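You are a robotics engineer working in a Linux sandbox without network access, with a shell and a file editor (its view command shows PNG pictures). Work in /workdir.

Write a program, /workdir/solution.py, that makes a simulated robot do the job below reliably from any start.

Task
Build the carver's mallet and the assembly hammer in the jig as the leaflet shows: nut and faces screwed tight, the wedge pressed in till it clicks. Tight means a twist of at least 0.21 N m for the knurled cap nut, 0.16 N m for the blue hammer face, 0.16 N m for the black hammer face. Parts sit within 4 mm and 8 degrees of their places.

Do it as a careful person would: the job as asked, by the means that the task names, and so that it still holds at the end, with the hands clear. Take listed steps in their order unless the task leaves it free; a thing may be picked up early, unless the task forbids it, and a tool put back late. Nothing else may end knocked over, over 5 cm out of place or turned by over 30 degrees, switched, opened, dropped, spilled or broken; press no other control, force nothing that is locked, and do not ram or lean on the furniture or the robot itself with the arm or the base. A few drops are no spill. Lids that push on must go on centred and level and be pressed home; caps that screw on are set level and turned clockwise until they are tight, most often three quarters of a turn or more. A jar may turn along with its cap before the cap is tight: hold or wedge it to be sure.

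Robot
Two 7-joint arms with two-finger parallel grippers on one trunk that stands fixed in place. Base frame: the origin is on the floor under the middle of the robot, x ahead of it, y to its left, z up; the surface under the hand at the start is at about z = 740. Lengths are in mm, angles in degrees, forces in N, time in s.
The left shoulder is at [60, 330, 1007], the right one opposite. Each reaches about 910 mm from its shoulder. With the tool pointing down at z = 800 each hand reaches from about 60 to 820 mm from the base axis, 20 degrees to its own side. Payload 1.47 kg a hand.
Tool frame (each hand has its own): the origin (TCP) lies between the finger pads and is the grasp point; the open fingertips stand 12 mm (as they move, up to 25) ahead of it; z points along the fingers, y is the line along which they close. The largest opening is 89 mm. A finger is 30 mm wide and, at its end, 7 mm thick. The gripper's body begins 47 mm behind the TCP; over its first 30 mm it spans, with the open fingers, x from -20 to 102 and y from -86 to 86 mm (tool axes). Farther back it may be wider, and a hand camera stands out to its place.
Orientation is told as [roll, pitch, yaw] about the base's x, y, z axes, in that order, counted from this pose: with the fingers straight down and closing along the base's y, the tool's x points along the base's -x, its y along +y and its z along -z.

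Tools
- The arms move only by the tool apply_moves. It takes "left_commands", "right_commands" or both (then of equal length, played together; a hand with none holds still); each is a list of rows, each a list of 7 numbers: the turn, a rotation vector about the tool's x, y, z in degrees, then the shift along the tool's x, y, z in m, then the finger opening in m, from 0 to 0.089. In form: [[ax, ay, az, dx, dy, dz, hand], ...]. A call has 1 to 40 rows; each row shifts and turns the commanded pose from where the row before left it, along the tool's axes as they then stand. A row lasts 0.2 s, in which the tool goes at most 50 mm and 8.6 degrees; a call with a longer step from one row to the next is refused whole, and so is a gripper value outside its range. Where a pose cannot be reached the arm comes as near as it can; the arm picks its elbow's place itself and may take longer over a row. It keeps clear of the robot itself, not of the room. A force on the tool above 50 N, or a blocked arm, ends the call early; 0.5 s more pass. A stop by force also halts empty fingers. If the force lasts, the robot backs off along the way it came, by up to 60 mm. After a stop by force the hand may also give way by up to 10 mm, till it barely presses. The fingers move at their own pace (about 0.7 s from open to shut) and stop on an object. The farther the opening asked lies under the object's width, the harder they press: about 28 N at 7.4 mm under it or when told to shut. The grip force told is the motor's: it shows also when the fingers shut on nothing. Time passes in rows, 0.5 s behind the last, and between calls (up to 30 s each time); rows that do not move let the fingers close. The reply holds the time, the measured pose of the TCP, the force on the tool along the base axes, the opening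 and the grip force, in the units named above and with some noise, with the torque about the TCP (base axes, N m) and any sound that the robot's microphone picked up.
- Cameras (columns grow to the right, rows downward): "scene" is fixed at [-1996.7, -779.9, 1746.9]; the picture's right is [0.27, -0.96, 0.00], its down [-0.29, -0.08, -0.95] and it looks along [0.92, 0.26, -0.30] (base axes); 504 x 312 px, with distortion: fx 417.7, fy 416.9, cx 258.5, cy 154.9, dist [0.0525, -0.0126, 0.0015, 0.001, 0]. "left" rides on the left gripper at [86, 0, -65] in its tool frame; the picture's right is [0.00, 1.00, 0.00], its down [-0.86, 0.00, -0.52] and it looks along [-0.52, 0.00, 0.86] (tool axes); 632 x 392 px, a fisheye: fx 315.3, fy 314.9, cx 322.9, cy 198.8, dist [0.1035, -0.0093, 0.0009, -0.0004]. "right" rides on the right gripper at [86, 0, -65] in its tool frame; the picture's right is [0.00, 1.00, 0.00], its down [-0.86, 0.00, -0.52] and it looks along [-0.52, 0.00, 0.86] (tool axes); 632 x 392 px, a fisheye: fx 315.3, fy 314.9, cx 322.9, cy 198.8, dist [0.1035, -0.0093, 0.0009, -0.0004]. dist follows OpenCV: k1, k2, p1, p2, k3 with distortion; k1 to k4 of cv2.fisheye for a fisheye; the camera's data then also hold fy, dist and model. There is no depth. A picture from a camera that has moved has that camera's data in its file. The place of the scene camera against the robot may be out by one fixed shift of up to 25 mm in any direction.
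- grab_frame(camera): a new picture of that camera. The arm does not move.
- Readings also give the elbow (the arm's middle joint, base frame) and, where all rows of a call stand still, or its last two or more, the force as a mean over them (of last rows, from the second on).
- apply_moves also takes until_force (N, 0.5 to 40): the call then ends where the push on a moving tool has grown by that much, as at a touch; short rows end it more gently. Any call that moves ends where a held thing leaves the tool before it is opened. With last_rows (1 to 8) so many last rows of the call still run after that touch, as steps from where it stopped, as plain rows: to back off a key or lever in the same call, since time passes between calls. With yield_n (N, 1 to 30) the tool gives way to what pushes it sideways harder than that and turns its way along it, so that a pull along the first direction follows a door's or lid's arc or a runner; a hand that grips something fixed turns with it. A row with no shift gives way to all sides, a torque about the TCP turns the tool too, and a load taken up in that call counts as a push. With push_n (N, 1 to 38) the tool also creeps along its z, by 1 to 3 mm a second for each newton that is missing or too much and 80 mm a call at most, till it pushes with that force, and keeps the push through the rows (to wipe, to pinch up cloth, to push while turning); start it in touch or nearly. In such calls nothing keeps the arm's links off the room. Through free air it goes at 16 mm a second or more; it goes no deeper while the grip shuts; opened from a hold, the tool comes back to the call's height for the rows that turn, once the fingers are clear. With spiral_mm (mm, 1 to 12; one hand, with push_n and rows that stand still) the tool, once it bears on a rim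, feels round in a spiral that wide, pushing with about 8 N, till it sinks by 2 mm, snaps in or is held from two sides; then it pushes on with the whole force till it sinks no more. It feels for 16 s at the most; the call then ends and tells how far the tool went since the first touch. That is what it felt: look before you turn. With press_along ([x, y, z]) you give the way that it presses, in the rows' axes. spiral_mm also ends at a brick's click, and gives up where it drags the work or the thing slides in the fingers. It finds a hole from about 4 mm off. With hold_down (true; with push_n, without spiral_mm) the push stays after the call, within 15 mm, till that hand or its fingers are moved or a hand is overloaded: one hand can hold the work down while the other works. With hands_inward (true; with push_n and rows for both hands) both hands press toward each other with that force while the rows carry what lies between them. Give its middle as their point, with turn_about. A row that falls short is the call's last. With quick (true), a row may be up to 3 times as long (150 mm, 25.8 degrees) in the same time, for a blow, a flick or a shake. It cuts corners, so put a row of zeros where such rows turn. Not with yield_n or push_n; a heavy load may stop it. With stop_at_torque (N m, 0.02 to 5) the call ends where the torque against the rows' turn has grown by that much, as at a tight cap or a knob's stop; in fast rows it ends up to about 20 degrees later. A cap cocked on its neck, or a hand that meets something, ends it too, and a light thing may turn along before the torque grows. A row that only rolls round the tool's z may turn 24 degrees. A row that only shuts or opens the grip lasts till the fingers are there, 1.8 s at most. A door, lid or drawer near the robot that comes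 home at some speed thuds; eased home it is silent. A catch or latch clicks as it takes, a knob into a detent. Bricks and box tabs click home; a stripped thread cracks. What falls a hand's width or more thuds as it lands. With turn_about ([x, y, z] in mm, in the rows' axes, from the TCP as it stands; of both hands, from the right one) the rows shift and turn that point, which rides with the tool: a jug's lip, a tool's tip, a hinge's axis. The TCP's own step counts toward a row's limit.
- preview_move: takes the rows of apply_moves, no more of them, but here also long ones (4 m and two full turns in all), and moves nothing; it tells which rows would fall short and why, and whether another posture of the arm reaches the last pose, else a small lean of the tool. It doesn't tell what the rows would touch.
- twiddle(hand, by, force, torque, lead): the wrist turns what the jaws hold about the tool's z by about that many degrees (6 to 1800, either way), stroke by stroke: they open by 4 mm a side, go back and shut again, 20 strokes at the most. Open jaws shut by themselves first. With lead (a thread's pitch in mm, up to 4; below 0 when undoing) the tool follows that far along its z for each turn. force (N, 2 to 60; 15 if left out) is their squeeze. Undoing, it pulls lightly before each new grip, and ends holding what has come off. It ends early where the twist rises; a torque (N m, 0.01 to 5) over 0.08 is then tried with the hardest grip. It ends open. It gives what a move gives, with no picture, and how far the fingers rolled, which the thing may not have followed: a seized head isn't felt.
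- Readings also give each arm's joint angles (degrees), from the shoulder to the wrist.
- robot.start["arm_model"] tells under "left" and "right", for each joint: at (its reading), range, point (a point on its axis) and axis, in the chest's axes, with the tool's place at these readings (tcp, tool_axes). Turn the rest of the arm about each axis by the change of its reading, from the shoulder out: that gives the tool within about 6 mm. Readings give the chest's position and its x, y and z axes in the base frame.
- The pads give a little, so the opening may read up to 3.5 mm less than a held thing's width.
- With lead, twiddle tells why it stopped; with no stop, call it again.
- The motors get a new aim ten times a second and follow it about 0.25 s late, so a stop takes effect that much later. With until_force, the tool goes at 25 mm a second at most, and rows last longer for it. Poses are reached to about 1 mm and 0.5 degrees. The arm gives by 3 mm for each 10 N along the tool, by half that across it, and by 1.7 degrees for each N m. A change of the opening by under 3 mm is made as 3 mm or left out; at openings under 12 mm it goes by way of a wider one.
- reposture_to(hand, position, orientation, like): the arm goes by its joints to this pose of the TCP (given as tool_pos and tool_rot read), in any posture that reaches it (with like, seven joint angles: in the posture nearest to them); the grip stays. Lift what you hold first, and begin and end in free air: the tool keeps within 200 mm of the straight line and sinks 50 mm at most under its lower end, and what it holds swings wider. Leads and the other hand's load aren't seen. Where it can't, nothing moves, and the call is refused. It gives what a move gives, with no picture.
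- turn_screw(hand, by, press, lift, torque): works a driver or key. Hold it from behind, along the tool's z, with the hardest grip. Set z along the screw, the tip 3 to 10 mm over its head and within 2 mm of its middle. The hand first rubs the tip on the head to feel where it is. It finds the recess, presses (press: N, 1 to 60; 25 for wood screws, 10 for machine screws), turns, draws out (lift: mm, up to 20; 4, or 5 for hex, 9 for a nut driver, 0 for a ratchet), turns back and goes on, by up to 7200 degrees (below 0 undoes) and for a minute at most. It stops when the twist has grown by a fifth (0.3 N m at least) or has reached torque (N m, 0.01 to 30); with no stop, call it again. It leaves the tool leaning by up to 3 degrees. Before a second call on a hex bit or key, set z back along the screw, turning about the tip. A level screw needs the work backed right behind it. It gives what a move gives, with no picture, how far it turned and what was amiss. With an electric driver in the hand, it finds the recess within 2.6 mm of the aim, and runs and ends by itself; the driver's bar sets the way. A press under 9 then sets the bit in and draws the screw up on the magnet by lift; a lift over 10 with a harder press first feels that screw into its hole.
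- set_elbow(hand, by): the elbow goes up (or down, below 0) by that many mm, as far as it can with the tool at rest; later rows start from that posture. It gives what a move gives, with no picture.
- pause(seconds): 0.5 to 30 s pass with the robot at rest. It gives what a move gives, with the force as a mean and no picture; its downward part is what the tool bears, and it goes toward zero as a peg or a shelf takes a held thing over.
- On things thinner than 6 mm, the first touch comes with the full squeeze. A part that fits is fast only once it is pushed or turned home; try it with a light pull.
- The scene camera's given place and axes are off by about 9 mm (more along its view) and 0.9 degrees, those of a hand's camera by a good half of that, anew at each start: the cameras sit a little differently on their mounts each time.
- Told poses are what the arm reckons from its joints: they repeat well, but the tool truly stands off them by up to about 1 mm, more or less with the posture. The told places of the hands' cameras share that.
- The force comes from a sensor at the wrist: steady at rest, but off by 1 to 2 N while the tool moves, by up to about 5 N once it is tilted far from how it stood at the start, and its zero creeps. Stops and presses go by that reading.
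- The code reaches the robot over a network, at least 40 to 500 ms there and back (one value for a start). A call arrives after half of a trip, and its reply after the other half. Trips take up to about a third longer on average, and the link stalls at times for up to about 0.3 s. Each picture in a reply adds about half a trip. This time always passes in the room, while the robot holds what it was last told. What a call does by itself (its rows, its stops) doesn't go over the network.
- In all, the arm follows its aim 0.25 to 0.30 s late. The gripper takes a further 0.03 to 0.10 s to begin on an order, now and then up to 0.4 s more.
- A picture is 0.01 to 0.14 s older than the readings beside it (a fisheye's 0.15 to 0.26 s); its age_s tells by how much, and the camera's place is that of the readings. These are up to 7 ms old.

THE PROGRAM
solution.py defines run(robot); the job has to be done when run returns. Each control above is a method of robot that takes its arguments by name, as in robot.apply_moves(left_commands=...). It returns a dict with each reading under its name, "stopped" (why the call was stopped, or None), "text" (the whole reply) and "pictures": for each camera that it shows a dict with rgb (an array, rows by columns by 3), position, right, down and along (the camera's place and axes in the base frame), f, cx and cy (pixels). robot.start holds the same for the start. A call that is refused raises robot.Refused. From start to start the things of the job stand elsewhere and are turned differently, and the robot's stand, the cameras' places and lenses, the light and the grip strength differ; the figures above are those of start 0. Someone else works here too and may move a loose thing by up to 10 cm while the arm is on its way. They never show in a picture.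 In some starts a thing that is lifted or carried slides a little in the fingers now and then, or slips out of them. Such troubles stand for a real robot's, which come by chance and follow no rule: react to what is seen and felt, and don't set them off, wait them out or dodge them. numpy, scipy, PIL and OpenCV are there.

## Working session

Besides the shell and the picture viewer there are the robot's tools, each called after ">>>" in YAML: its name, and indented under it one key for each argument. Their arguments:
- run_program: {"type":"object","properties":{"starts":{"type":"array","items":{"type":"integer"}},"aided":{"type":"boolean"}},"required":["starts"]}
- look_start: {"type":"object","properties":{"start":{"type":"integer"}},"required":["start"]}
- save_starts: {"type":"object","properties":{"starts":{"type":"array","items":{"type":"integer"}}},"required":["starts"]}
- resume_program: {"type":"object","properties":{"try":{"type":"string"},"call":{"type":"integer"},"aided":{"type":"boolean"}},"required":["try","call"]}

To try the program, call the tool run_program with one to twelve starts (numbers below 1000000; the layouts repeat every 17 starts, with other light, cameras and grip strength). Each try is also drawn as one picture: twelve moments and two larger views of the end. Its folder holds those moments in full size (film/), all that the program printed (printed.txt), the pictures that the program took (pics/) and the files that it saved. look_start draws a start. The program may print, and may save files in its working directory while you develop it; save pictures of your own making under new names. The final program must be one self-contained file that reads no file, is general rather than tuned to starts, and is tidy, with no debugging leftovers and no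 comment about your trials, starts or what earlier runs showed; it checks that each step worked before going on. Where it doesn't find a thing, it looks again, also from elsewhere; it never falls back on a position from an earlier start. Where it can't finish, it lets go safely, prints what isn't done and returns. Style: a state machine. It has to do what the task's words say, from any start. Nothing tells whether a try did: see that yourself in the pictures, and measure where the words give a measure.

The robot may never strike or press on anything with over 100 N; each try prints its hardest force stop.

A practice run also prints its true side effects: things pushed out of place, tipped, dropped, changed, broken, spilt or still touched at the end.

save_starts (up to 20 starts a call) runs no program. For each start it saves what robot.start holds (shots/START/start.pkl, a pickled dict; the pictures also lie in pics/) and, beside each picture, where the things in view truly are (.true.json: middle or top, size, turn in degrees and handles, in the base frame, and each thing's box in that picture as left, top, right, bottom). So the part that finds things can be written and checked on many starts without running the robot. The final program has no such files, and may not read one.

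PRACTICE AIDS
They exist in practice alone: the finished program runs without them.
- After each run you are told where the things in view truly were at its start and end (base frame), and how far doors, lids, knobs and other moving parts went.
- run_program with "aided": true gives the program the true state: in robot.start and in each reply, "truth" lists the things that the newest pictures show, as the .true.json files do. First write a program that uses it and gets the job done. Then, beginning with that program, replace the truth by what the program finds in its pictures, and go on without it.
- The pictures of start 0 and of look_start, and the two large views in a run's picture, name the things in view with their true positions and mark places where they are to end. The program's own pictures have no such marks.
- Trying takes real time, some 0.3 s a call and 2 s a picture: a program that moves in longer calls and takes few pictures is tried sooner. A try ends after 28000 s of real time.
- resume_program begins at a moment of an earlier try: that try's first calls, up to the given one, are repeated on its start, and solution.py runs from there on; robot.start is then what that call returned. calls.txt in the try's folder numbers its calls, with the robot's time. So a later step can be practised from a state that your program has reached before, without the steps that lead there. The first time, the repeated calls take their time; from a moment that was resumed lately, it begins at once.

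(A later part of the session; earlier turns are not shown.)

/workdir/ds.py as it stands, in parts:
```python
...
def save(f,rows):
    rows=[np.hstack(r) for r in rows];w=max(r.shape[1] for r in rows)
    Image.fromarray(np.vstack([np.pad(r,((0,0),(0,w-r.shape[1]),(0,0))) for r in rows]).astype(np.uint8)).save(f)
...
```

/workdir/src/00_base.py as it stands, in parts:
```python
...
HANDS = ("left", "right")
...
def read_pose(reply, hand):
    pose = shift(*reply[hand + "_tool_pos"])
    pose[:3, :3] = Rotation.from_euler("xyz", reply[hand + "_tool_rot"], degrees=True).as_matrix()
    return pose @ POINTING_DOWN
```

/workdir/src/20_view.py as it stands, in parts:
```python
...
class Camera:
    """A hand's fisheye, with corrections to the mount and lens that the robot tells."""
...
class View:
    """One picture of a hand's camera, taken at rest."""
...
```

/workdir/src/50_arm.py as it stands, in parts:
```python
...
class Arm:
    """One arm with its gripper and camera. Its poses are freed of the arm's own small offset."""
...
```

>>> run_program:
  starts: [34,35,36,37,38,39,40,41,42,43,44,45]
  aided: true

```text
start 34: the program ran to its end; ended at 43 s after 27 calls; force stops 0; side effects: none; picture: runs/007_start34/film.png
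truly, at the start (base frame, mm): round mallet handle middle [575.0, 132.0, 770.0], turned -84.0 degrees; brass cone middle [655.0, 282.0, 747.0], turned -17.0 degrees; brown head ring middle [472.0, 303.0, 746.0], turned 63.0 degrees; cream head ring middle [747.0, 55.0, 749.0], turned -97.0 degrees; red head ring middle [555.0, 351.0, 745.0], turned -122.0 degrees; yellow head ring middle [818.0, -15.0, 749.0], turned -93.0 degrees; black head ring middle [560.0, 265.0, 745.0], turned -100.0 degrees; orange head ring middle [455.0, -34.0, 748.0], turned -78.0 degrees; brass disc middle [422.0, 165.0, 744.0], turned -103.0 degrees; oval hammer handle middle [607.0, -241.0, 767.0], turned -93.0 degrees; oval steel collar middle [459.0, -139.0, 746.0], turned -64.0 degrees; banded hammer head middle [590.0, -366.0, 762.0], turned 3.0 degrees; knurled cap nut middle [439.0, -232.0, 750.0], turned -155.0 degrees; red wedge middle [679.0, -449.0, 747.0], turned -144.0 degrees; blue hammer face middle [805.0, -273.0, 752.0], turned -109.0 degrees; black hammer face middle [673.0, -357.0, 752.0], turned -87.0 degrees
truly, at the end (base frame, mm): round mallet handle middle [575.0, 132.0, 770.0], turned -84.0 degrees; brass cone middle [655.0, 282.0, 747.0], turned -17.0 degrees; brown head ring middle [472.0, 303.0, 746.0], turned 63.0 degrees; cream head ring middle [747.0, 55.0, 749.0], turned -97.0 degrees; red head ring middle [555.0, 351.0, 745.0], turned -122.0 degrees; yellow head ring middle [818.0, -15.0, 749.0], turned -93.0 degrees; black head ring middle [560.0, 265.0, 745.0], turned -100.0 degrees; orange head ring middle [455.0, -34.0, 748.0], turned -78.0 degrees; brass disc middle [422.0, 165.0, 744.0], turned -103.0 degrees; oval hammer handle middle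 [607.0, -241.0, 767.0], turned -93.0 degrees; oval steel collar middle [459.0, -139.0, 746.0], turned -64.0 degrees; banded hammer head middle [590.0, -366.0, 762.0], turned 3.0 degrees; knurled cap nut middle [439.0, -232.0, 750.0], turned -155.0 degrees; red wedge middle [679.0, -449.0, 747.0], turned -144.0 degrees; blue hammer face middle [805.0, -273.0, 752.0], turned -109.0 degrees; black hammer face middle [673.0, -357.0, 752.0], turned -87.0 degrees
left [-16. -25.   1. 132.   3.  64. -16.] [-15.7 -25.    1.  131.7   3.2  63.7 -16.1] 10.8
left [ -5. -10.  -3. 135.  28.  11. -34.] [ -4.3 -10.2  -3.8 135.6  28.   11.  -33.5] 14.9
left [ 26.  -4.  -4. 126. -46.  21.  60.] [ 21.9  -3.8  -0.2 125.8 -45.5  21.4  59.3] 19.7
left [ 29. -16.   1. 124.  -5.  64.  32.] [ 30.5 -16.4  -0.3 124.2  -5.6  63.8  32.3] 23.6
right [-15. -25.   1. 132.   3.  64. -16.] [-15.6 -24.8   0.7 131.5   3.2  63.9 -15.9] 29.6
right [-10. -10.   2. 135.  31.  12. -36.] [ -7.6 -10.1  -0.7 135.2  30.1  11.8 -35.5] 33.6
right [ 26.  -4.  -4. 126. -47.  21.  60.] [ 19.1  -3.9   2.5 125.8 -45.   21.3  58.7] 38.4
right [ 29. -17.   1. 124.  -5.  64.  32.] [ 28.  -16.6   1.9 124.5  -4.8  63.4  31.7] 42.2

start 35: the program ran to its end; ended at 34 s after 27 calls; force stops 0; side effects: none; picture: runs/007_start35/film.png
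truly, at the start (base frame, mm): round mallet handle middle [488.0, 25.0, 770.0], turned -94.0 degrees; brass cone middle [356.0, 304.0, 747.0], turned -122.0 degrees; brown head ring middle [353.0, 229.0, 746.0], turned 8.0 degrees; cream head ring middle [671.0, 96.0, 749.0], turned 150.0 degrees; red head ring middle [317.0, -2.0, 745.0], turned -108.0 degrees; yellow head ring middle [715.0, -85.0, 749.0], turned -133.0 degrees; black head ring middle [475.0, 227.0, 745.0], turned -149.0 degrees; orange head ring middle [423.0, 124.0, 748.0], turned -62.0 degrees; brass disc middle [533.0, 105.0, 744.0], turned -72.0 degrees; oval hammer handle middle [526.0, -362.0, 767.0], turned -90.0 degrees; oval steel collar middle [354.0, -302.0, 746.0], turned 69.0 degrees; banded hammer head middle [466.0, -465.0, 762.0], turned 26.0 degrees; knurled cap nut middle [345.0, 149.0, 750.0], turned 120.0 degrees; red wedge middle [373.0, -129.0, 747.0], turned -11.0 degrees; blue hammer face middle [557.0, -598.0, 752.0], turned -174.0 degrees; black hammer face middle [623.0, -443.0, 752.0], turned -62.0 degrees
truly, at the end (base frame, mm): round mallet handle middle [488.0, 25.0, 770.0], turned -94.0 degrees; brass cone middle [356.0, 304.0, 747.0], turned -122.0 degrees; brown head ring middle [353.0, 229.0, 746.0], turned 8.0 degrees; cream head ring middle [671.0, 96.0, 749.0], turned 150.0 degrees; red head ring middle [317.0, -2.0, 745.0], turned -108.0 degrees; yellow head ring middle [715.0, -85.0, 749.0], turned -133.0 degrees; black head ring middle [475.0, 227.0, 745.0], turned -149.0 degrees; orange head ring middle [423.0, 124.0, 748.0], turned -62.0 degrees; brass disc middle [533.0, 105.0, 744.0], turned -72.0 degrees; oval hammer handle middle [526.0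, -362.0, 767.0], turned -90.0 degrees; oval steel collar middle [354.0, -302.0, 746.0], turned 69.0 degrees; banded hammer head middle [466.0, -465.0, 762.0], turned 26.0 degrees; knurled cap nut middle [345.0, 149.0, 750.0], turned 120.0 degrees; red wedge middle [373.0, -129.0, 747.0], turned -11.0 degrees; blue hammer face middle [557.0, -598.0, 752.0], turned -174.0 degrees; black hammer face middle [623.0, -443.0, 752.0], turned -62.0 degrees
left [-15. -25.   1. 132.   3.  64. -16.] [-15.7 -25.    0.9 131.7   3.1  63.7 -15.9] 10.0
left [ -5. -10.  -3. 135.  28.  11. -34.] [ -4.3 -10.2  -3.9 135.4  27.6  11.4 -33.2] 13.0
left [ 25.  -4.  -3. 126. -46.  21.  60.] [ 19.6  -3.9   2.  125.8 -45.3  21.3  58.9] 16.8
left [ 29. -16.   1. 124.  -5.  64.  32.] [ 28.5 -16.4   1.4 124.2  -4.9  63.7  31.5] 19.6
right [-15. -25.   1. 132.   3.  64. -16.] [-15.5 -25.2   0.7 132.    3.2  63.4 -15.9] 24.2
right [-10. -10.   2. 135.  31.  12. -36.] [ -7.  -10.1  -1.  135.5  29.3  11.2 -34.6] 27.2
right [ 25.  -4.  -3. 126. -46.  21.  60.] [ 20.3  -3.9   1.2 126.  -45.8  21.   59.5] 31.0
right [ 29. -17.   1. 124.  -5.  64.  32.] [ 29.1 -16.6   0.9 124.4  -5.1  63.4  31.8] 33.8

start 36: the program ran to its end; ended at 37 s after 27 calls; force stops 0; side effects: none; picture: runs/007_start36/film.png
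truly, at the start (base frame, mm): round mallet handle middle [589.0, 70.0, 770.0], turned -91.0 degrees; brass cone middle [426.0, 125.0, 747.0], turned -73.0 degrees; brown head ring middle [648.0, 256.0, 746.0], turned 54.0 degrees; cream head ring middle [643.0, 147.0, 749.0], turned 114.0 degrees; red head ring middle [435.0, 244.0, 745.0], turned 136.0 degrees; yellow head ring middle [823.0, -40.0, 749.0], turned -145.0 degrees; black head ring middle [473.0, 340.0, 745.0], turned -93.0 degrees; orange head ring middle [543.0, 249.0, 748.0], turned -167.0 degrees; brass disc middle [429.0, -30.0, 744.0], turned 125.0 degrees; oval hammer handle middle [516.0, -275.0, 767.0], turned -86.0 degrees; oval steel collar middle [424.0, -179.0, 746.0], turned 129.0 degrees; banded hammer head middle [563.0, -422.0, 762.0], turned 42.0 degrees; knurled cap nut middle [794.0, -118.0, 750.0], turned -165.0 degrees; red wedge middle [672.0, -518.0, 747.0], turned -109.0 degrees; blue hammer face middle [869.0, -235.0, 752.0], turned -49.0 degrees; black hammer face middle [676.0, -291.0, 752.0], turned -94.0 degrees
truly, at the end (base frame, mm): round mallet handle middle [589.0, 70.0, 770.0], turned -91.0 degrees; brass cone middle [426.0, 125.0, 747.0], turned -73.0 degrees; brown head ring middle [648.0, 256.0, 746.0], turned 54.0 degrees; cream head ring middle [643.0, 147.0, 749.0], turned 114.0 degrees; red head ring middle [435.0, 244.0, 745.0], turned 136.0 degrees; yellow head ring middle [823.0, -40.0, 749.0], turned -145.0 degrees; black head ring middle [473.0, 340.0, 745.0], turned -93.0 degrees; orange head ring middle [543.0, 249.0, 748.0], turned -167.0 degrees; brass disc middle [429.0, -30.0, 744.0], turned 125.0 degrees; oval hammer handle middle [516.0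, -275.0, 767.0], turned -86.0 degrees; oval steel collar middle [424.0, -179.0, 746.0], turned 129.0 degrees; banded hammer head middle [563.0, -422.0, 762.0], turned 42.0 degrees; knurled cap nut middle [794.0, -118.0, 750.0], turned -165.0 degrees; red wedge middle [672.0, -518.0, 747.0], turned -109.0 degrees; blue hammer face middle [869.0, -235.0, 752.0], turned -49.0 degrees; black hammer face middle [676.0, -291.0, 752.0], turned -94.0 degrees
left [-16. -25.   1. 132.   3.  64. -16.] [-16.1 -25.1   1.2 131.8   3.4  63.7 -16. ] 10.2
left [ -5. -10.  -3. 135.  28.  11. -34.] [ -4.7 -10.1  -3.5 135.4  27.8  11.4 -33.5] 13.6
left [ 26.  -4.  -4. 126. -46.  21.  60.] [ 19.7  -4.    1.9 125.9 -45.3  21.3  59.1] 17.8
left [ 29. -16.   1. 124.  -5.  64.  32.] [ 28.6 -16.4   1.3 124.2  -4.9  63.7  31.6] 21.0
right [-15. -25.   1. 132.   3.  64. -16.] [-16.  -25.2   1.1 132.    3.5  63.3 -16.3] 26.1
right [-10. -10.   2. 135.  31.  12. -36.] [ -8.1 -10.2   0.  135.4  29.7  11.5 -34.9] 29.5
right [ 26.  -4.  -5. 126. -47.  22.  60.] [ 21.2  -3.9   0.4 125.9 -45.8  21.2  59.5] 33.8
right [ 29. -17.   1. 124.  -5.  64.  32.] [ 30.  -16.5   0.2 124.4  -5.5  63.6  32. ] 37.0

start 37: the program ran to its end; ended at 36 s after 27 calls; force stops 0; side effects: none; picture: runs/007_start37/film.png
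truly, at the start (base frame, mm): round mallet handle middle [528.0, 186.0, 770.0], turned -85.0 degrees; brass cone middle [463.0, 471.0, 747.0], turned -102.0 degrees; brown head ring middle [636.0, 318.0, 746.0], turned -3.0 degrees; cream head ring middle [740.0, 354.0, 749.0], turned 68.0 degrees; red head ring middle [687.0, 490.0, 745.0], turned -147.0 degrees; yellow head ring middle [552.0, 376.0, 749.0], turned -16.0 degrees; black head ring middle [711.0, 186.0, 745.0], turned -80.0 degrees; orange head ring middle [477.0, 289.0, 748.0], turned -73.0 degrees; brass disc middle [402.0, 86.0, 744.0], turned -17.0 degrees; oval hammer handle middle [625.0, -182.0, 767.0], turned -103.0 degrees; oval steel collar middle [471.0, 72.0, 746.0], turned -121.0 degrees; banded hammer head middle [565.0, -338.0, 762.0], turned 21.0 degrees; knurled cap nut middle [438.0, -72.0, 750.0], turned -59.0 degrees; red wedge middle [462.0, -206.0, 747.0], turned -14.0 degrees; blue hammer face middle [815.0, -129.0, 752.0], turned 21.0 degrees; black hammer face middle [793.0, -213.0, 752.0], turned -121.0 degrees
truly, at the end (base frame, mm): round mallet handle middle [528.0, 186.0, 770.0], turned -85.0 degrees; brass cone middle [463.0, 471.0, 747.0], turned -102.0 degrees; brown head ring middle [636.0, 318.0, 746.0], turned -3.0 degrees; cream head ring middle [740.0, 354.0, 749.0], turned 68.0 degrees; red head ring middle [687.0, 490.0, 745.0], turned -147.0 degrees; yellow head ring middle [552.0, 376.0, 749.0], turned -16.0 degrees; black head ring middle [711.0, 186.0, 745.0], turned -80.0 degrees; orange head ring middle [477.0, 289.0, 748.0], turned -73.0 degrees; brass disc middle [402.0, 86.0, 744.0], turned -17.0 degrees; oval hammer handle middle [625.0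, -182.0, 767.0], turned -103.0 degrees; oval steel collar middle [471.0, 72.0, 746.0], turned -121.0 degrees; banded hammer head middle [565.0, -338.0, 762.0], turned 21.0 degrees; knurled cap nut middle [438.0, -72.0, 750.0], turned -59.0 degrees; red wedge middle [462.0, -206.0, 747.0], turned -14.0 degrees; blue hammer face middle [815.0, -129.0, 752.0], turned 21.0 degrees; black hammer face middle [793.0, -213.0, 752.0], turned -121.0 degrees
left [-15. -25.   1. 132.   3.  64. -16.] [-15.8 -25.1   1.  131.8   3.1  63.6 -15.8] 10.2
left [ -5. -10.  -3. 135.  28.  11. -34.] [ -4.  -10.2  -4.3 135.3  28.6  11.7 -34.5] 13.3
left [ 26.  -4.  -4. 126. -46.  22.  60.] [ 19.5  -3.9   2.1 125.8 -45.5  21.2  59.2] 17.3
left [ 29. -17.   1. 124.  -5.  64.  32.] [ 28.3 -16.4   1.6 124.2  -5.   63.8  31.9] 20.3
right [-15. -25.   1. 132.   3.  64. -16.] [-15.9 -24.9   1.2 131.6   3.1  63.9 -16. ] 25.1
right [ -5. -10.  -3. 135.  28.  11. -34.] [ -4.4 -10.2  -3.9 135.2  28.   11.8 -34. ] 28.3
right [ 25.  -4.  -4. 126. -46.  21.  60.] [ 21.8  -3.9  -0.2 126.  -45.8  20.9  59.3] 32.3
right [ 29. -17.   1. 124.  -5.  64.  32.] [ 30.5 -16.5  -0.2 124.3  -5.6  63.6  32.3] 35.3

start 38: the program ran to its end; ended at 42 s after 27 calls; force stops 0; side effects: none; picture: runs/007_start38/film.png
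truly, at the start (base frame, mm): round mallet handle middle [523.0, 180.0, 770.0], turned -91.0 degrees; brass cone middle [463.0, 363.0, 747.0], turned -113.0 degrees; brown head ring middle [362.0, 159.0, 746.0], turned 15.0 degrees; cream head ring middle [559.0, 506.0, 749.0], turned -112.0 degrees; red head ring middle [688.0, 197.0, 745.0], turned 68.0 degrees; yellow head ring middle [574.0, 289.0, 749.0], turned 59.0 degrees; black head ring middle [736.0, -8.0, 745.0], turned -11.0 degrees; orange head ring middle [347.0, 281.0, 748.0], turned -4.0 degrees; brass disc middle [372.0, 11.0, 744.0], turned -16.0 degrees; oval hammer handle middle [552.0, -185.0, 767.0], turned -81.0 degrees; oval steel collar middle [388.0, -87.0, 746.0], turned -135.0 degrees; banded hammer head middle [521.0, -367.0, 762.0], turned 12.0 degrees; knurled cap nut middle [421.0, 75.0, 750.0], turned 94.0 degrees; red wedge middle [717.0, -117.0, 747.0], turned 115.0 degrees; blue hammer face middle [424.0, -398.0, 752.0], turned -132.0 degrees; black hammer face middle [743.0, -282.0, 752.0], turned -128.0 degrees
truly, at the end (base frame, mm): round mallet handle middle [523.0, 180.0, 770.0], turned -91.0 degrees; brass cone middle [463.0, 363.0, 747.0], turned -113.0 degrees; brown head ring middle [362.0, 159.0, 746.0], turned 15.0 degrees; cream head ring middle [559.0, 506.0, 749.0], turned -112.0 degrees; red head ring middle [688.0, 197.0, 745.0], turned 68.0 degrees; yellow head ring middle [574.0, 289.0, 749.0], turned 59.0 degrees; black head ring middle [736.0, -8.0, 745.0], turned -11.0 degrees; orange head ring middle [347.0, 281.0, 748.0], turned -4.0 degrees; brass disc middle [372.0, 11.0, 744.0], turned -16.0 degrees; oval hammer handle middle [552.0, -185.0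, 767.0], turned -81.0 degrees; oval steel collar middle [388.0, -87.0, 746.0], turned -135.0 degrees; banded hammer head middle [521.0, -367.0, 762.0], turned 12.0 degrees; knurled cap nut middle [421.0, 75.0, 750.0], turned 94.0 degrees; red wedge middle [717.0, -117.0, 747.0], turned 115.0 degrees; blue hammer face middle [424.0, -398.0, 752.0], turned -132.0 degrees; black hammer face middle [743.0, -282.0, 752.0], turned -128.0 degrees
left [-15. -25.   1. 132.   3.  64. -16.] [-15.8 -25.    0.9 131.8   3.3  63.7 -16. ] 10.7
left [-10. -10.   2. 135.  31.  12. -36.] [ -7.2 -10.1  -0.9 135.4  29.9  11.4 -35.2] 14.6
left [ 27.  -4.  -5. 126. -47.  21.  60.] [ 20.7  -4.    0.9 125.9 -45.5  21.3  59.2] 19.4
left [ 29. -17.   1. 124.  -5.  64.  32.] [ 29.5 -16.5   0.7 124.3  -5.6  63.6  32.2] 23.1
right [-16. -25.   1. 132.   3.  64. -16.] [-16.2 -25.    1.3 131.7   3.4  63.7 -15.9] 29.0
right [ -5. -10.  -3. 135.  28.  11. -34.] [ -4.6 -10.1  -3.7 135.3  28.3  11.7 -34.3] 32.9
right [ 26.  -4.  -4. 126. -46.  21.  60.] [ 18.   -3.9   3.7 125.8 -45.2  21.3  59.1] 37.6
right [ 29. -16.   1. 124.  -5.  64.  32.] [ 28.8 -16.5   1.3 124.2  -5.3  63.7  31.9] 41.3

start 39: the program ran to its end; ended at 35 s after 27 calls; force stops 0; side effects: none; picture: runs/007_start39/film.png
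truly, at the start (base frame, mm): round mallet handle middle [481.0, 111.0, 770.0], turned -80.0 degrees; brass cone middle [396.0, 439.0, 747.0], turned 175.0 degrees; brown head ring middle [578.0, 393.0, 746.0], turned -138.0 degrees; cream head ring middle [680.0, 359.0, 749.0], turned -54.0 degrees; red head ring middle [353.0, 305.0, 745.0], turned -33.0 degrees; yellow head ring middle [505.0, 216.0, 749.0], turned -103.0 degrees; black head ring middle [526.0, 312.0, 745.0], turned -3.0 degrees; orange head ring middle [443.0, 350.0, 748.0], turned 8.0 degrees; brass disc middle [658.0, 125.0, 744.0], turned 78.0 degrees; oval hammer handle middle [648.0, -236.0, 767.0], turned -91.0 degrees; oval steel collar middle [793.0, -58.0, 746.0], turned -50.0 degrees; banded hammer head middle [504.0, -374.0, 762.0], turned 42.0 degrees; knurled cap nut middle [368.0, 227.0, 750.0], turned -74.0 degrees; red wedge middle [619.0, -403.0, 747.0], turned 145.0 degrees; blue hammer face middle [697.0, -411.0, 752.0], turned 127.0 degrees; black hammer face middle [585.0, -322.0, 752.0], turned -91.0 degrees
truly, at the end (base frame, mm): round mallet handle middle [481.0, 111.0, 770.0], turned -80.0 degrees; brass cone middle [396.0, 439.0, 747.0], turned 175.0 degrees; brown head ring middle [578.0, 393.0, 746.0], turned -138.0 degrees; cream head ring middle [680.0, 359.0, 749.0], turned -54.0 degrees; red head ring middle [353.0, 305.0, 745.0], turned -33.0 degrees; yellow head ring middle [505.0, 216.0, 749.0], turned -103.0 degrees; black head ring middle [526.0, 312.0, 745.0], turned -3.0 degrees; orange head ring middle [443.0, 350.0, 748.0], turned 8.0 degrees; brass disc middle [658.0, 125.0, 744.0], turned 78.0 degrees; oval hammer handle middle [648.0, -236.0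, 767.0], turned -91.0 degrees; oval steel collar middle [793.0, -58.0, 746.0], turned -50.0 degrees; banded hammer head middle [504.0, -374.0, 762.0], turned 42.0 degrees; knurled cap nut middle [368.0, 227.0, 750.0], turned -74.0 degrees; red wedge middle [619.0, -403.0, 747.0], turned 145.0 degrees; blue hammer face middle [697.0, -411.0, 752.0], turned 127.0 degrees; black hammer face middle [585.0, -322.0, 752.0], turned -91.0 degrees
left [-16. -25.   1. 132.   3.  64. -16.] [-15.4 -25.2   0.7 131.9   3.   63.4 -15.6] 9.8
left [ -5. -10.  -3. 135.  28.  11. -34.] [ -4.1 -10.1  -4.2 135.3  27.3  11.6 -33.3] 12.9
left [ 25.  -4.  -3. 126. -46.  21.  60.] [ 20.   -3.9   1.5 125.9 -45.8  20.9  59.4] 16.9
left [ 29. -17.   1. 124.  -5.  64.  32.] [ 28.9 -16.5   1.2 124.3  -5.3  63.6  32.1] 19.7
right [-15. -25.   1. 132.   3.  64. -16.] [-15.6 -24.8   0.8 131.6   3.2  63.7 -16.1] 24.6
right [-10. -10.   2. 135.  31.  12. -36.] [ -7.5 -10.1  -0.6 135.3  30.2  11.6 -35.7] 27.7
right [ 26.  -4.  -4. 126. -47.  21.  60.] [ 15.4  -3.9   6.2 125.9 -45.2  21.   59. ] 31.6
right [ 29. -17.   1. 124.  -5.  64.  32.] [ 28.3 -16.4   1.7 124.2  -4.9  63.7  31.7] 34.7

start 40: the program ran to its end; ended at 33 s after 27 calls; force stops 0; side effects: none; picture: runs/007_start40/film.png
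truly, at the start (base frame, mm): round mallet handle middle [527.0, 227.0, 770.0], turned -88.0 degrees; brass cone middle [546.0, 299.0, 747.0], turned -17.0 degrees; brown head ring middle [583.0, 418.0, 746.0], turned 160.0 degrees; cream head ring middle [428.0, 408.0, 749.0], turned 2.0 degrees; red head ring middle [427.0, 320.0, 745.0], turned 176.0 degrees; yellow head ring middle [711.0, 87.0, 749.0], turned -3.0 degrees; black head ring middle [741.0, 185.0, 745.0], turned -27.0 degrees; orange head ring middle [672.0, 440.0, 748.0], turned -168.0 degrees; brass disc middle [365.0, 128.0, 744.0], turned -8.0 degrees; oval hammer handle middle [585.0, -148.0, 767.0], turned -93.0 degrees; oval steel collar middle [406.0, -83.0, 746.0], turned 33.0 degrees; banded hammer head middle [531.0, -280.0, 762.0], turned 43.0 degrees; knurled cap nut middle [417.0, 50.0, 750.0], turned -44.0 degrees; red wedge middle [430.0, -151.0, 747.0], turned -97.0 degrees; blue hammer face middle [604.0, -413.0, 752.0], turned 86.0 degrees; black hammer face middle [650.0, -267.0, 752.0], turned -114.0 degrees
truly, at the end (base frame, mm): round mallet handle middle [527.0, 227.0, 770.0], turned -88.0 degrees; brass cone middle [546.0, 299.0, 747.0], turned -17.0 degrees; brown head ring middle [583.0, 418.0, 746.0], turned 160.0 degrees; cream head ring middle [428.0, 408.0, 749.0], turned 2.0 degrees; red head ring middle [427.0, 320.0, 745.0], turned 176.0 degrees; yellow head ring middle [711.0, 87.0, 749.0], turned -3.0 degrees; black head ring middle [741.0, 185.0, 745.0], turned -27.0 degrees; orange head ring middle [672.0, 440.0, 748.0], turned -168.0 degrees; brass disc middle [365.0, 128.0, 744.0], turned -8.0 degrees; oval hammer handle middle [585.0, -148.0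, 767.0], turned -93.0 degrees; oval steel collar middle [406.0, -83.0, 746.0], turned 33.0 degrees; banded hammer head middle [531.0, -280.0, 762.0], turned 43.0 degrees; knurled cap nut middle [417.0, 50.0, 750.0], turned -44.0 degrees; red wedge middle [430.0, -151.0, 747.0], turned -97.0 degrees; blue hammer face middle [604.0, -413.0, 752.0], turned 86.0 degrees; black hammer face middle [650.0, -267.0, 752.0], turned -114.0 degrees
left [-15. -25.   1. 132.   3.  64. -16.] [-15.8 -25.    0.9 131.8   3.4  63.6 -16.1] 9.6
left [ -5. -10.  -3. 135.  28.  11. -34.] [ -4.1 -10.1  -4.2 135.4  28.5  11.4 -34.3] 12.6
left [ 25.  -4.  -4. 126. -46.  21.  60.] [ 21.6  -3.9   0.  125.8 -45.2  21.2  58.8] 16.4
left [ 29. -16.   1. 124.  -5.  64.  32.] [ 30.2 -16.4   0.  124.2  -5.6  63.8  32.3] 19.2
right [-15. -25.   1. 132.   3.  64. -16.] [-15.9 -24.9   1.  131.5   3.4  63.8 -16.2] 23.8
right [-10. -10.   2. 135.  31.  12. -36.] [ -8.6 -10.2   0.5 135.4  29.5  11.5 -34.8] 26.7
right [ 25.  -4.  -4. 126. -46.  21.  60.] [ 19.1  -3.8   2.5 125.9 -45.3  21.1  59. ] 30.5
right [ 29. -16.   1. 124.  -5.  64.  32.] [ 28.  -16.4   1.9 124.2  -4.9  63.7  31.6] 33.3

start 41: the program ran to its end; ended at 40 s after 27 calls; force stops 0; side effects: none; picture: runs/007_start41/film.png
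truly, at the start (base frame, mm): round mallet handle middle [384.0, 129.0, 770.0], turned -87.0 degrees; brass cone middle [332.0, 268.0, 747.0], turned 164.0 degrees; brown head ring middle [364.0, 453.0, 746.0], turned 4.0 degrees; cream head ring middle [672.0, 32.0, 749.0], turned -109.0 degrees; red head ring middle [256.0, 263.0, 745.0], turned -110.0 degrees; yellow head ring middle [620.0, 118.0, 749.0], turned 158.0 degrees; black head ring middle [457.0, 239.0, 745.0], turned -74.0 degrees; orange head ring middle [535.0, 356.0, 748.0], turned -15.0 degrees; brass disc middle [321.0, 46.0, 744.0], turned 77.0 degrees; oval hammer handle middle [433.0, -214.0, 767.0], turned -92.0 degrees; oval steel collar middle [277.0, -276.0, 746.0], turned 22.0 degrees; banded hammer head middle [437.0, -359.0, 762.0], turned 30.0 degrees; knurled cap nut middle [314.0, -40.0, 750.0], turned -115.0 degrees; red wedge middle [358.0, -290.0, 747.0], turned 59.0 degrees; blue hammer face middle [532.0, -470.0, 752.0], turned 96.0 degrees; black hammer face middle [564.0, -280.0, 752.0], turned -90.0 degrees
truly, at the end (base frame, mm): round mallet handle middle [384.0, 129.0, 770.0], turned -87.0 degrees; brass cone middle [332.0, 268.0, 747.0], turned 164.0 degrees; brown head ring middle [364.0, 453.0, 746.0], turned 4.0 degrees; cream head ring middle [672.0, 32.0, 749.0], turned -109.0 degrees; red head ring middle [256.0, 263.0, 745.0], turned -110.0 degrees; yellow head ring middle [620.0, 118.0, 749.0], turned 158.0 degrees; black head ring middle [457.0, 239.0, 745.0], turned -74.0 degrees; orange head ring middle [535.0, 356.0, 748.0], turned -15.0 degrees; brass disc middle [321.0, 46.0, 744.0], turned 77.0 degrees; oval hammer handle middle [433.0, -214.0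, 767.0], turned -92.0 degrees; oval steel collar middle [277.0, -276.0, 746.0], turned 22.0 degrees; banded hammer head middle [437.0, -359.0, 762.0], turned 30.0 degrees; knurled cap nut middle [314.0, -40.0, 750.0], turned -115.0 degrees; red wedge middle [358.0, -290.0, 747.0], turned 59.0 degrees; blue hammer face middle [532.0, -470.0, 752.0], turned 96.0 degrees; black hammer face middle [564.0, -280.0, 752.0], turned -90.0 degrees
left [-15. -25.   1. 132.   3.  64. -16.] [-15.9 -25.    1.1 131.7   3.3  63.6 -16.1] 10.6
left [ -5. -10.  -3. 135.  28.  11. -34.] [ -4.7 -10.2  -3.5 135.5  27.6  11.4 -33.3] 14.4
left [ 26.  -4.  -5. 126. -47.  22.  60.] [ 22.1  -3.9  -0.4 125.9 -46.   21.4  59.5] 18.8
left [ 29. -16.   1. 124.  -5.  64.  32.] [ 30.8 -16.5  -0.5 124.3  -5.7  63.7  32.6] 22.4
right [-15. -25.   1. 132.   3.  64. -16.] [-15.8 -25.    0.8 131.7   3.5  63.7 -16.2] 27.8
right [ -5. -10.  -3. 135.  28.  11. -34.] [ -4.3 -10.2  -3.8 135.6  28.   11.1 -33.7] 31.5
right [ 27.  -4.  -5. 126. -47.  22.  60.] [ 17.7  -3.9   4.  125.8 -44.7  21.3  58.6] 35.9
right [ 29. -17.   1. 124.  -5.  64.  32.] [ 26.7 -16.4   3.1 124.2  -4.4  63.6  31.3] 39.4

start 42: the program ran to its end; ended at 35 s after 27 calls; force stops 0; side effects: none; picture: runs/007_start42/film.png
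truly, at the start (base frame, mm): round mallet handle middle [552.0, 78.0, 770.0], turned -97.0 degrees; brass cone middle [501.0, 421.0, 747.0], turned -69.0 degrees; brown head ring middle [751.0, 321.0, 746.0], turned 20.0 degrees; cream head ring middle [773.0, 1.0, 749.0], turned -85.0 degrees; red head ring middle [471.0, 193.0, 745.0], turned -109.0 degrees; yellow head ring middle [776.0, -142.0, 749.0], turned -66.0 degrees; black head ring middle [595.0, 239.0, 745.0], turned -131.0 degrees; orange head ring middle [747.0, 133.0, 748.0], turned -18.0 degrees; brass disc middle [463.0, -16.0, 744.0], turned -29.0 degrees; oval hammer handle middle [540.0, -274.0, 767.0], turned -102.0 degrees; oval steel collar middle [447.0, -186.0, 746.0], turned 148.0 degrees; banded hammer head middle [554.0, -402.0, 762.0], turned 24.0 degrees; knurled cap nut middle [468.0, -95.0, 750.0], turned 98.0 degrees; red wedge middle [653.0, -572.0, 747.0], turned 121.0 degrees; blue hammer face middle [686.0, -474.0, 752.0], turned 83.0 degrees; black hammer face middle [706.0, -391.0, 752.0], turned -102.0 degrees
truly, at the end (base frame, mm): round mallet handle middle [552.0, 78.0, 770.0], turned -97.0 degrees; brass cone middle [501.0, 421.0, 747.0], turned -69.0 degrees; brown head ring middle [751.0, 321.0, 746.0], turned 20.0 degrees; cream head ring middle [773.0, 1.0, 749.0], turned -85.0 degrees; red head ring middle [471.0, 193.0, 745.0], turned -109.0 degrees; yellow head ring middle [776.0, -142.0, 749.0], turned -66.0 degrees; black head ring middle [595.0, 239.0, 745.0], turned -131.0 degrees; orange head ring middle [747.0, 133.0, 748.0], turned -18.0 degrees; brass disc middle [463.0, -16.0, 744.0], turned -29.0 degrees; oval hammer handle middle [540.0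, -274.0, 767.0], turned -102.0 degrees; oval steel collar middle [447.0, -186.0, 746.0], turned 148.0 degrees; banded hammer head middle [554.0, -402.0, 762.0], turned 24.0 degrees; knurled cap nut middle [468.0, -95.0, 750.0], turned 98.0 degrees; red wedge middle [653.0, -572.0, 747.0], turned 121.0 degrees; blue hammer face middle [686.0, -474.0, 752.0], turned 83.0 degrees; black hammer face middle [706.0, -391.0, 752.0], turned -102.0 degrees
left [-16. -25.   1. 132.   3.  64. -16.] [-15.8 -25.1   1.  131.9   3.3  63.4 -16.2] 9.9
left [ -5. -10.  -3. 135.  28.  11. -34.] [ -4.7 -10.1  -3.5 135.4  27.4  11.3 -33.3] 13.1
left [ 26.  -4.  -4. 126. -46.  21.  60.] [ 16.3  -3.9   5.5 125.7 -45.4  21.6  59.3] 17.0
left [ 29. -16.   1. 124.  -5.  64.  32.] [ 28.6 -16.6   1.5 124.5  -5.4  63.4  32. ] 20.1
right [-15. -25.   1. 132.   3.  64. -16.] [-15.5 -24.9   0.7 131.7   3.1  63.6 -16. ] 25.0
right [ -5. -10.  -3. 135.  28.  11. -34.] [ -4.1 -10.1  -4.1 135.5  27.7  11.2 -33.6] 28.1
right [ 26.  -4.  -4. 126. -46.  21.  60.] [ 19.1  -3.9   2.5 125.9 -45.1  21.2  59. ] 32.1
right [ 29. -16.   1. 124.  -5.  64.  32.] [ 28.  -16.6   1.9 124.5  -5.   63.5  31.7] 35.1

start 43: the program ran to its end; ended at 37 s after 27 calls; force stops 0; side effects: none; picture: runs/007_start43/film.png
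truly, at the start (base frame, mm): round mallet handle middle [473.0, 140.0, 770.0], turned -87.0 degrees; brass cone middle [346.0, 17.0, 747.0], turned -146.0 degrees; brown head ring middle [320.0, 266.0, 746.0], turned -117.0 degrees; cream head ring middle [643.0, 172.0, 749.0], turned 128.0 degrees; red head ring middle [468.0, 374.0, 745.0], turned -149.0 degrees; yellow head ring middle [555.0, 216.0, 749.0], turned -90.0 degrees; black head ring middle [569.0, 301.0, 745.0], turned -32.0 degrees; orange head ring middle [453.0, 233.0, 748.0], turned 34.0 degrees; brass disc middle [311.0, 118.0, 744.0], turned -172.0 degrees; oval hammer handle middle [431.0, -225.0, 767.0], turned -80.0 degrees; oval steel collar middle [669.0, -132.0, 746.0], turned -102.0 degrees; banded hammer head middle [458.0, -370.0, 762.0], turned 23.0 degrees; knurled cap nut middle [348.0, -85.0, 750.0], turned 108.0 degrees; red wedge middle [472.0, -489.0, 747.0], turned -134.0 degrees; blue hammer face middle [721.0, -373.0, 752.0], turned -153.0 degrees; black hammer face middle [664.0, -269.0, 752.0], turned -93.0 degrees
truly, at the end (base frame, mm): round mallet handle middle [473.0, 140.0, 770.0], turned -87.0 degrees; brass cone middle [346.0, 17.0, 747.0], turned -146.0 degrees; brown head ring middle [320.0, 266.0, 746.0], turned -117.0 degrees; cream head ring middle [643.0, 172.0, 749.0], turned 128.0 degrees; red head ring middle [468.0, 374.0, 745.0], turned -149.0 degrees; yellow head ring middle [555.0, 216.0, 749.0], turned -90.0 degrees; black head ring middle [569.0, 301.0, 745.0], turned -32.0 degrees; orange head ring middle [453.0, 233.0, 748.0], turned 34.0 degrees; brass disc middle [311.0, 118.0, 744.0], turned -172.0 degrees; oval hammer handle middle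 [431.0, -225.0, 767.0], turned -80.0 degrees; oval steel collar middle [669.0, -132.0, 746.0], turned -102.0 degrees; banded hammer head middle [458.0, -370.0, 762.0], turned 23.0 degrees; knurled cap nut middle [348.0, -85.0, 750.0], turned 108.0 degrees; red wedge middle [472.0, -489.0, 747.0], turned -134.0 degrees; blue hammer face middle [721.0, -373.0, 752.0], turned -153.0 degrees; black hammer face middle [664.0, -269.0, 752.0], turned -93.0 degrees
left [-16. -25.   1. 132.   3.  64. -16.] [-15.6 -25.    0.9 131.8   3.   63.6 -15.7] 10.1
left [ -5. -10.  -3. 135.  28.  11. -34.] [ -4.4 -10.2  -3.8 135.5  27.3  11.2 -33. ] 13.4
left [ 26.  -4.  -4. 126. -46.  21.  60.] [ 23.1  -3.9  -1.4 125.8 -45.8  21.4  59.5] 17.6
left [ 29. -16.   1. 124.  -5.  64.  32.] [ 31.6 -16.3  -1.3 124.1  -5.9  63.9  32.5] 20.7
right [-15. -25.   1. 132.   3.  64. -16.] [-15.9 -25.    1.  131.7   3.5  63.7 -16.1] 25.7
right [ -5. -10.  -3. 135.  28.  11. -34.] [ -4.3 -10.2  -3.9 135.4  28.2  11.3 -34.1] 29.0
right [ 25.  -4.  -4. 126. -46.  21.  60.] [ 20.   -3.9   1.6 125.9 -45.3  21.   58.9] 33.2
right [ 29. -17.   1. 124.  -5.  64.  32.] [ 28.8 -16.7   1.1 124.5  -5.1  63.4  31.8] 36.4

start 44: the program ran to its end; ended at 35 s after 27 calls; force stops 0; side effects: none; picture: runs/007_start44/film.png
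truly, at the start (base frame, mm): round mallet handle middle [525.0, 167.0, 770.0], turned -80.0 degrees; brass cone middle [403.0, 439.0, 747.0], turned 102.0 degrees; brown head ring middle [477.0, 478.0, 746.0], turned 128.0 degrees; cream head ring middle [505.0, 355.0, 749.0], turned 106.0 degrees; red head ring middle [393.0, 297.0, 745.0], turned -151.0 degrees; yellow head ring middle [667.0, 279.0, 749.0], turned -159.0 degrees; black head ring middle [668.0, 410.0, 745.0], turned -150.0 degrees; orange head ring middle [505.0, 258.0, 748.0], turned 169.0 degrees; brass disc middle [358.0, 213.0, 744.0], turned 105.0 degrees; oval hammer handle middle [495.0, -192.0, 767.0], turned -94.0 degrees; oval steel collar middle [740.0, -95.0, 746.0], turned -114.0 degrees; banded hammer head middle [506.0, -309.0, 762.0], turned 7.0 degrees; knurled cap nut middle [361.0, -113.0, 750.0], turned -29.0 degrees; red wedge middle [396.0, 68.0, 747.0], turned 65.0 degrees; blue hammer face middle [692.0, -306.0, 752.0], turned 47.0 degrees; black hammer face middle [590.0, -311.0, 752.0], turned -101.0 degrees
truly, at the end (base frame, mm): round mallet handle middle [525.0, 167.0, 770.0], turned -80.0 degrees; brass cone middle [403.0, 439.0, 747.0], turned 102.0 degrees; brown head ring middle [477.0, 478.0, 746.0], turned 128.0 degrees; cream head ring middle [505.0, 355.0, 749.0], turned 106.0 degrees; red head ring middle [393.0, 297.0, 745.0], turned -151.0 degrees; yellow head ring middle [667.0, 279.0, 749.0], turned -159.0 degrees; black head ring middle [668.0, 410.0, 745.0], turned -150.0 degrees; orange head ring middle [505.0, 258.0, 748.0], turned 169.0 degrees; brass disc middle [358.0, 213.0, 744.0], turned 105.0 degrees; oval hammer handle middle [495.0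, -192.0, 767.0], turned -94.0 degrees; oval steel collar middle [740.0, -95.0, 746.0], turned -114.0 degrees; banded hammer head middle [506.0, -309.0, 762.0], turned 7.0 degrees; knurled cap nut middle [361.0, -113.0, 750.0], turned -29.0 degrees; red wedge middle [396.0, 68.0, 747.0], turned 65.0 degrees; blue hammer face middle [692.0, -306.0, 752.0], turned 47.0 degrees; black hammer face middle [590.0, -311.0, 752.0], turned -101.0 degrees
left [-16. -25.   1. 132.   3.  64. -16.] [-15.8 -25.    1.  131.7   3.3  63.6 -16. ] 9.7
left [ -5. -10.  -3. 135.  28.  11. -34.] [ -4.5 -10.2  -3.7 135.6  27.7  11.1 -33.6] 12.6
left [ 26.  -4.  -5. 126. -47.  21.  60.] [ 17.5  -3.9   4.1 125.9 -45.3  21.1  59.1] 16.4
left [ 29. -16.   1. 124.  -5.  64.  32.] [ 26.6 -16.7   3.1 124.5  -4.4  63.3  31.2] 19.1
right [-15. -25.   1. 132.   3.  64. -16.] [-16.1 -25.    1.3 131.7   3.2  63.7 -15.9] 25.1
right [ -5. -10.  -3. 135.  28.  11. -34.] [ -4.3 -10.2  -4.  135.4  28.6  11.5 -34.5] 28.0
right [ 26.  -4.  -5. 126. -47.  22.  60.] [ 24.8  -3.9  -3.1 125.7 -45.9  21.4  59.6] 32.5
right [ 29. -17.   1. 124.  -5.  64.  32.] [ 28.9 -16.4   1.2 124.2  -5.3  63.7  32. ] 35.3

start 45: the program ran to its end; ended at 37 s after 27 calls; force stops 0; side effects: none; picture: runs/007_start45/film.png
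truly, at the start (base frame, mm): round mallet handle middle [473.0, 130.0, 770.0], turned -91.0 degrees; brass cone middle [346.0, 224.0, 747.0], turned -162.0 degrees; brown head ring middle [457.0, 398.0, 746.0], turned 113.0 degrees; cream head ring middle [713.0, -56.0, 749.0], turned 11.0 degrees; red head ring middle [305.0, 148.0, 745.0], turned 87.0 degrees; yellow head ring middle [357.0, 25.0, 749.0], turned -144.0 degrees; black head ring middle [659.0, 168.0, 745.0], turned -90.0 degrees; orange head ring middle [552.0, 247.0, 748.0], turned 121.0 degrees; brass disc middle [301.0, -69.0, 744.0], turned -84.0 degrees; oval hammer handle middle [472.0, -235.0, 767.0], turned -110.0 degrees; oval steel collar middle [390.0, -74.0, 746.0], turned 161.0 degrees; banded hammer head middle [492.0, -397.0, 762.0], turned 9.0 degrees; knurled cap nut middle [299.0, -149.0, 750.0], turned 103.0 degrees; red wedge middle [301.0, -384.0, 747.0], turned 42.0 degrees; blue hammer face middle [716.0, -425.0, 752.0], turned 2.0 degrees; black hammer face middle [643.0, -258.0, 752.0], turned -130.0 degrees
truly, at the end (base frame, mm): round mallet handle middle [473.0, 130.0, 770.0], turned -91.0 degrees; brass cone middle [346.0, 224.0, 747.0], turned -162.0 degrees; brown head ring middle [457.0, 398.0, 746.0], turned 113.0 degrees; cream head ring middle [713.0, -56.0, 749.0], turned 11.0 degrees; red head ring middle [305.0, 148.0, 745.0], turned 87.0 degrees; yellow head ring middle [357.0, 25.0, 749.0], turned -144.0 degrees; black head ring middle [659.0, 168.0, 745.0], turned -90.0 degrees; orange head ring middle [552.0, 247.0, 748.0], turned 121.0 degrees; brass disc middle [301.0, -69.0, 744.0], turned -84.0 degrees; oval hammer handle middle [472.0,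 -235.0, 767.0], turned -110.0 degrees; oval steel collar middle [390.0, -74.0, 746.0], turned 161.0 degrees; banded hammer head middle [492.0, -397.0, 762.0], turned 9.0 degrees; knurled cap nut middle [299.0, -149.0, 750.0], turned 103.0 degrees; red wedge middle [301.0, -384.0, 747.0], turned 42.0 degrees; blue hammer face middle [716.0, -425.0, 752.0], turned 2.0 degrees; black hammer face middle [643.0, -258.0, 752.0], turned -130.0 degrees
left [-15. -25.   1. 132.   3.  64. -16.] [-15.8 -25.    0.9 131.7   3.4  63.8 -16.2] 10.2
left [ -5. -10.  -3. 135.  28.  11. -34.] [ -4.3 -10.2  -4.  135.4  27.8  11.5 -33.8] 13.5
left [ 26.  -4.  -4. 126. -46.  21.  60.] [ 21.4  -3.8   0.3 125.8 -46.   21.4  59.8] 17.7
left [ 29. -16.   1. 124.  -5.  64.  32.] [ 3.010e+01 -1.650e+01  1.000e-01  1.243e+02 -5.600e+00  6.360e+01
  3.230e+01] 20.8
right [-15. -25.   1. 132.   3.  64. -16.] [-15.8 -25.    0.9 131.7   3.4  63.7 -16. ] 26.4
right [ -5. -10.  -3. 135.  28.  11. -34.] [ -4.4 -10.1  -3.9 135.3  27.8  11.7 -33.7] 29.8
right [ 26.  -4.  -4. 126. -47.  21.  60.] [ 21.   -3.9   0.7 125.8 -46.2  21.4  59.7] 33.9
right [ 29. -17.   1. 124.  -5.  64.  32.] [ 29.7 -16.5   0.5 124.4  -5.5  63.6  32.3] 37.0
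```

```bash
cd /workdir
cat > sv.py <<'EOF'
exec(open('ds.py').read())
import time
def load(n):
    st,shots=pickle.load(open(glob.glob(f'runs/*_start{n}/shots.pkl')[0],'rb'))
    cams={h:Camera(st['pictures'][h],read_pose(st,h)) for h in HANDS}
    shots=[(h,st['pictures'][h]['rgb'],read_pose(st,h),88.8,st['truth']) for h in HANDS]+shots
    V=[];T={}
    for h,rgb,tool,o,t in shots:
        v=View(cams[h],rgb,tool,o);v.raw=rgb;v.hand=h;V.append(v)
        for x in t:T[x['name']]=x
    return cams,V,T
EOF
cat > t.py <<'EOF'
exec(open('sv.py').read())
c,V,T=load(41)
save('v/a.png',[[cv2.resize(v.raw,None,fx=.75,fy=.75,interpolation=cv2.INTER_AREA) for v in V[i:i+3]] for i in (1,4,7)])
EOF
python3 t.py
```

```text
(no output)
```

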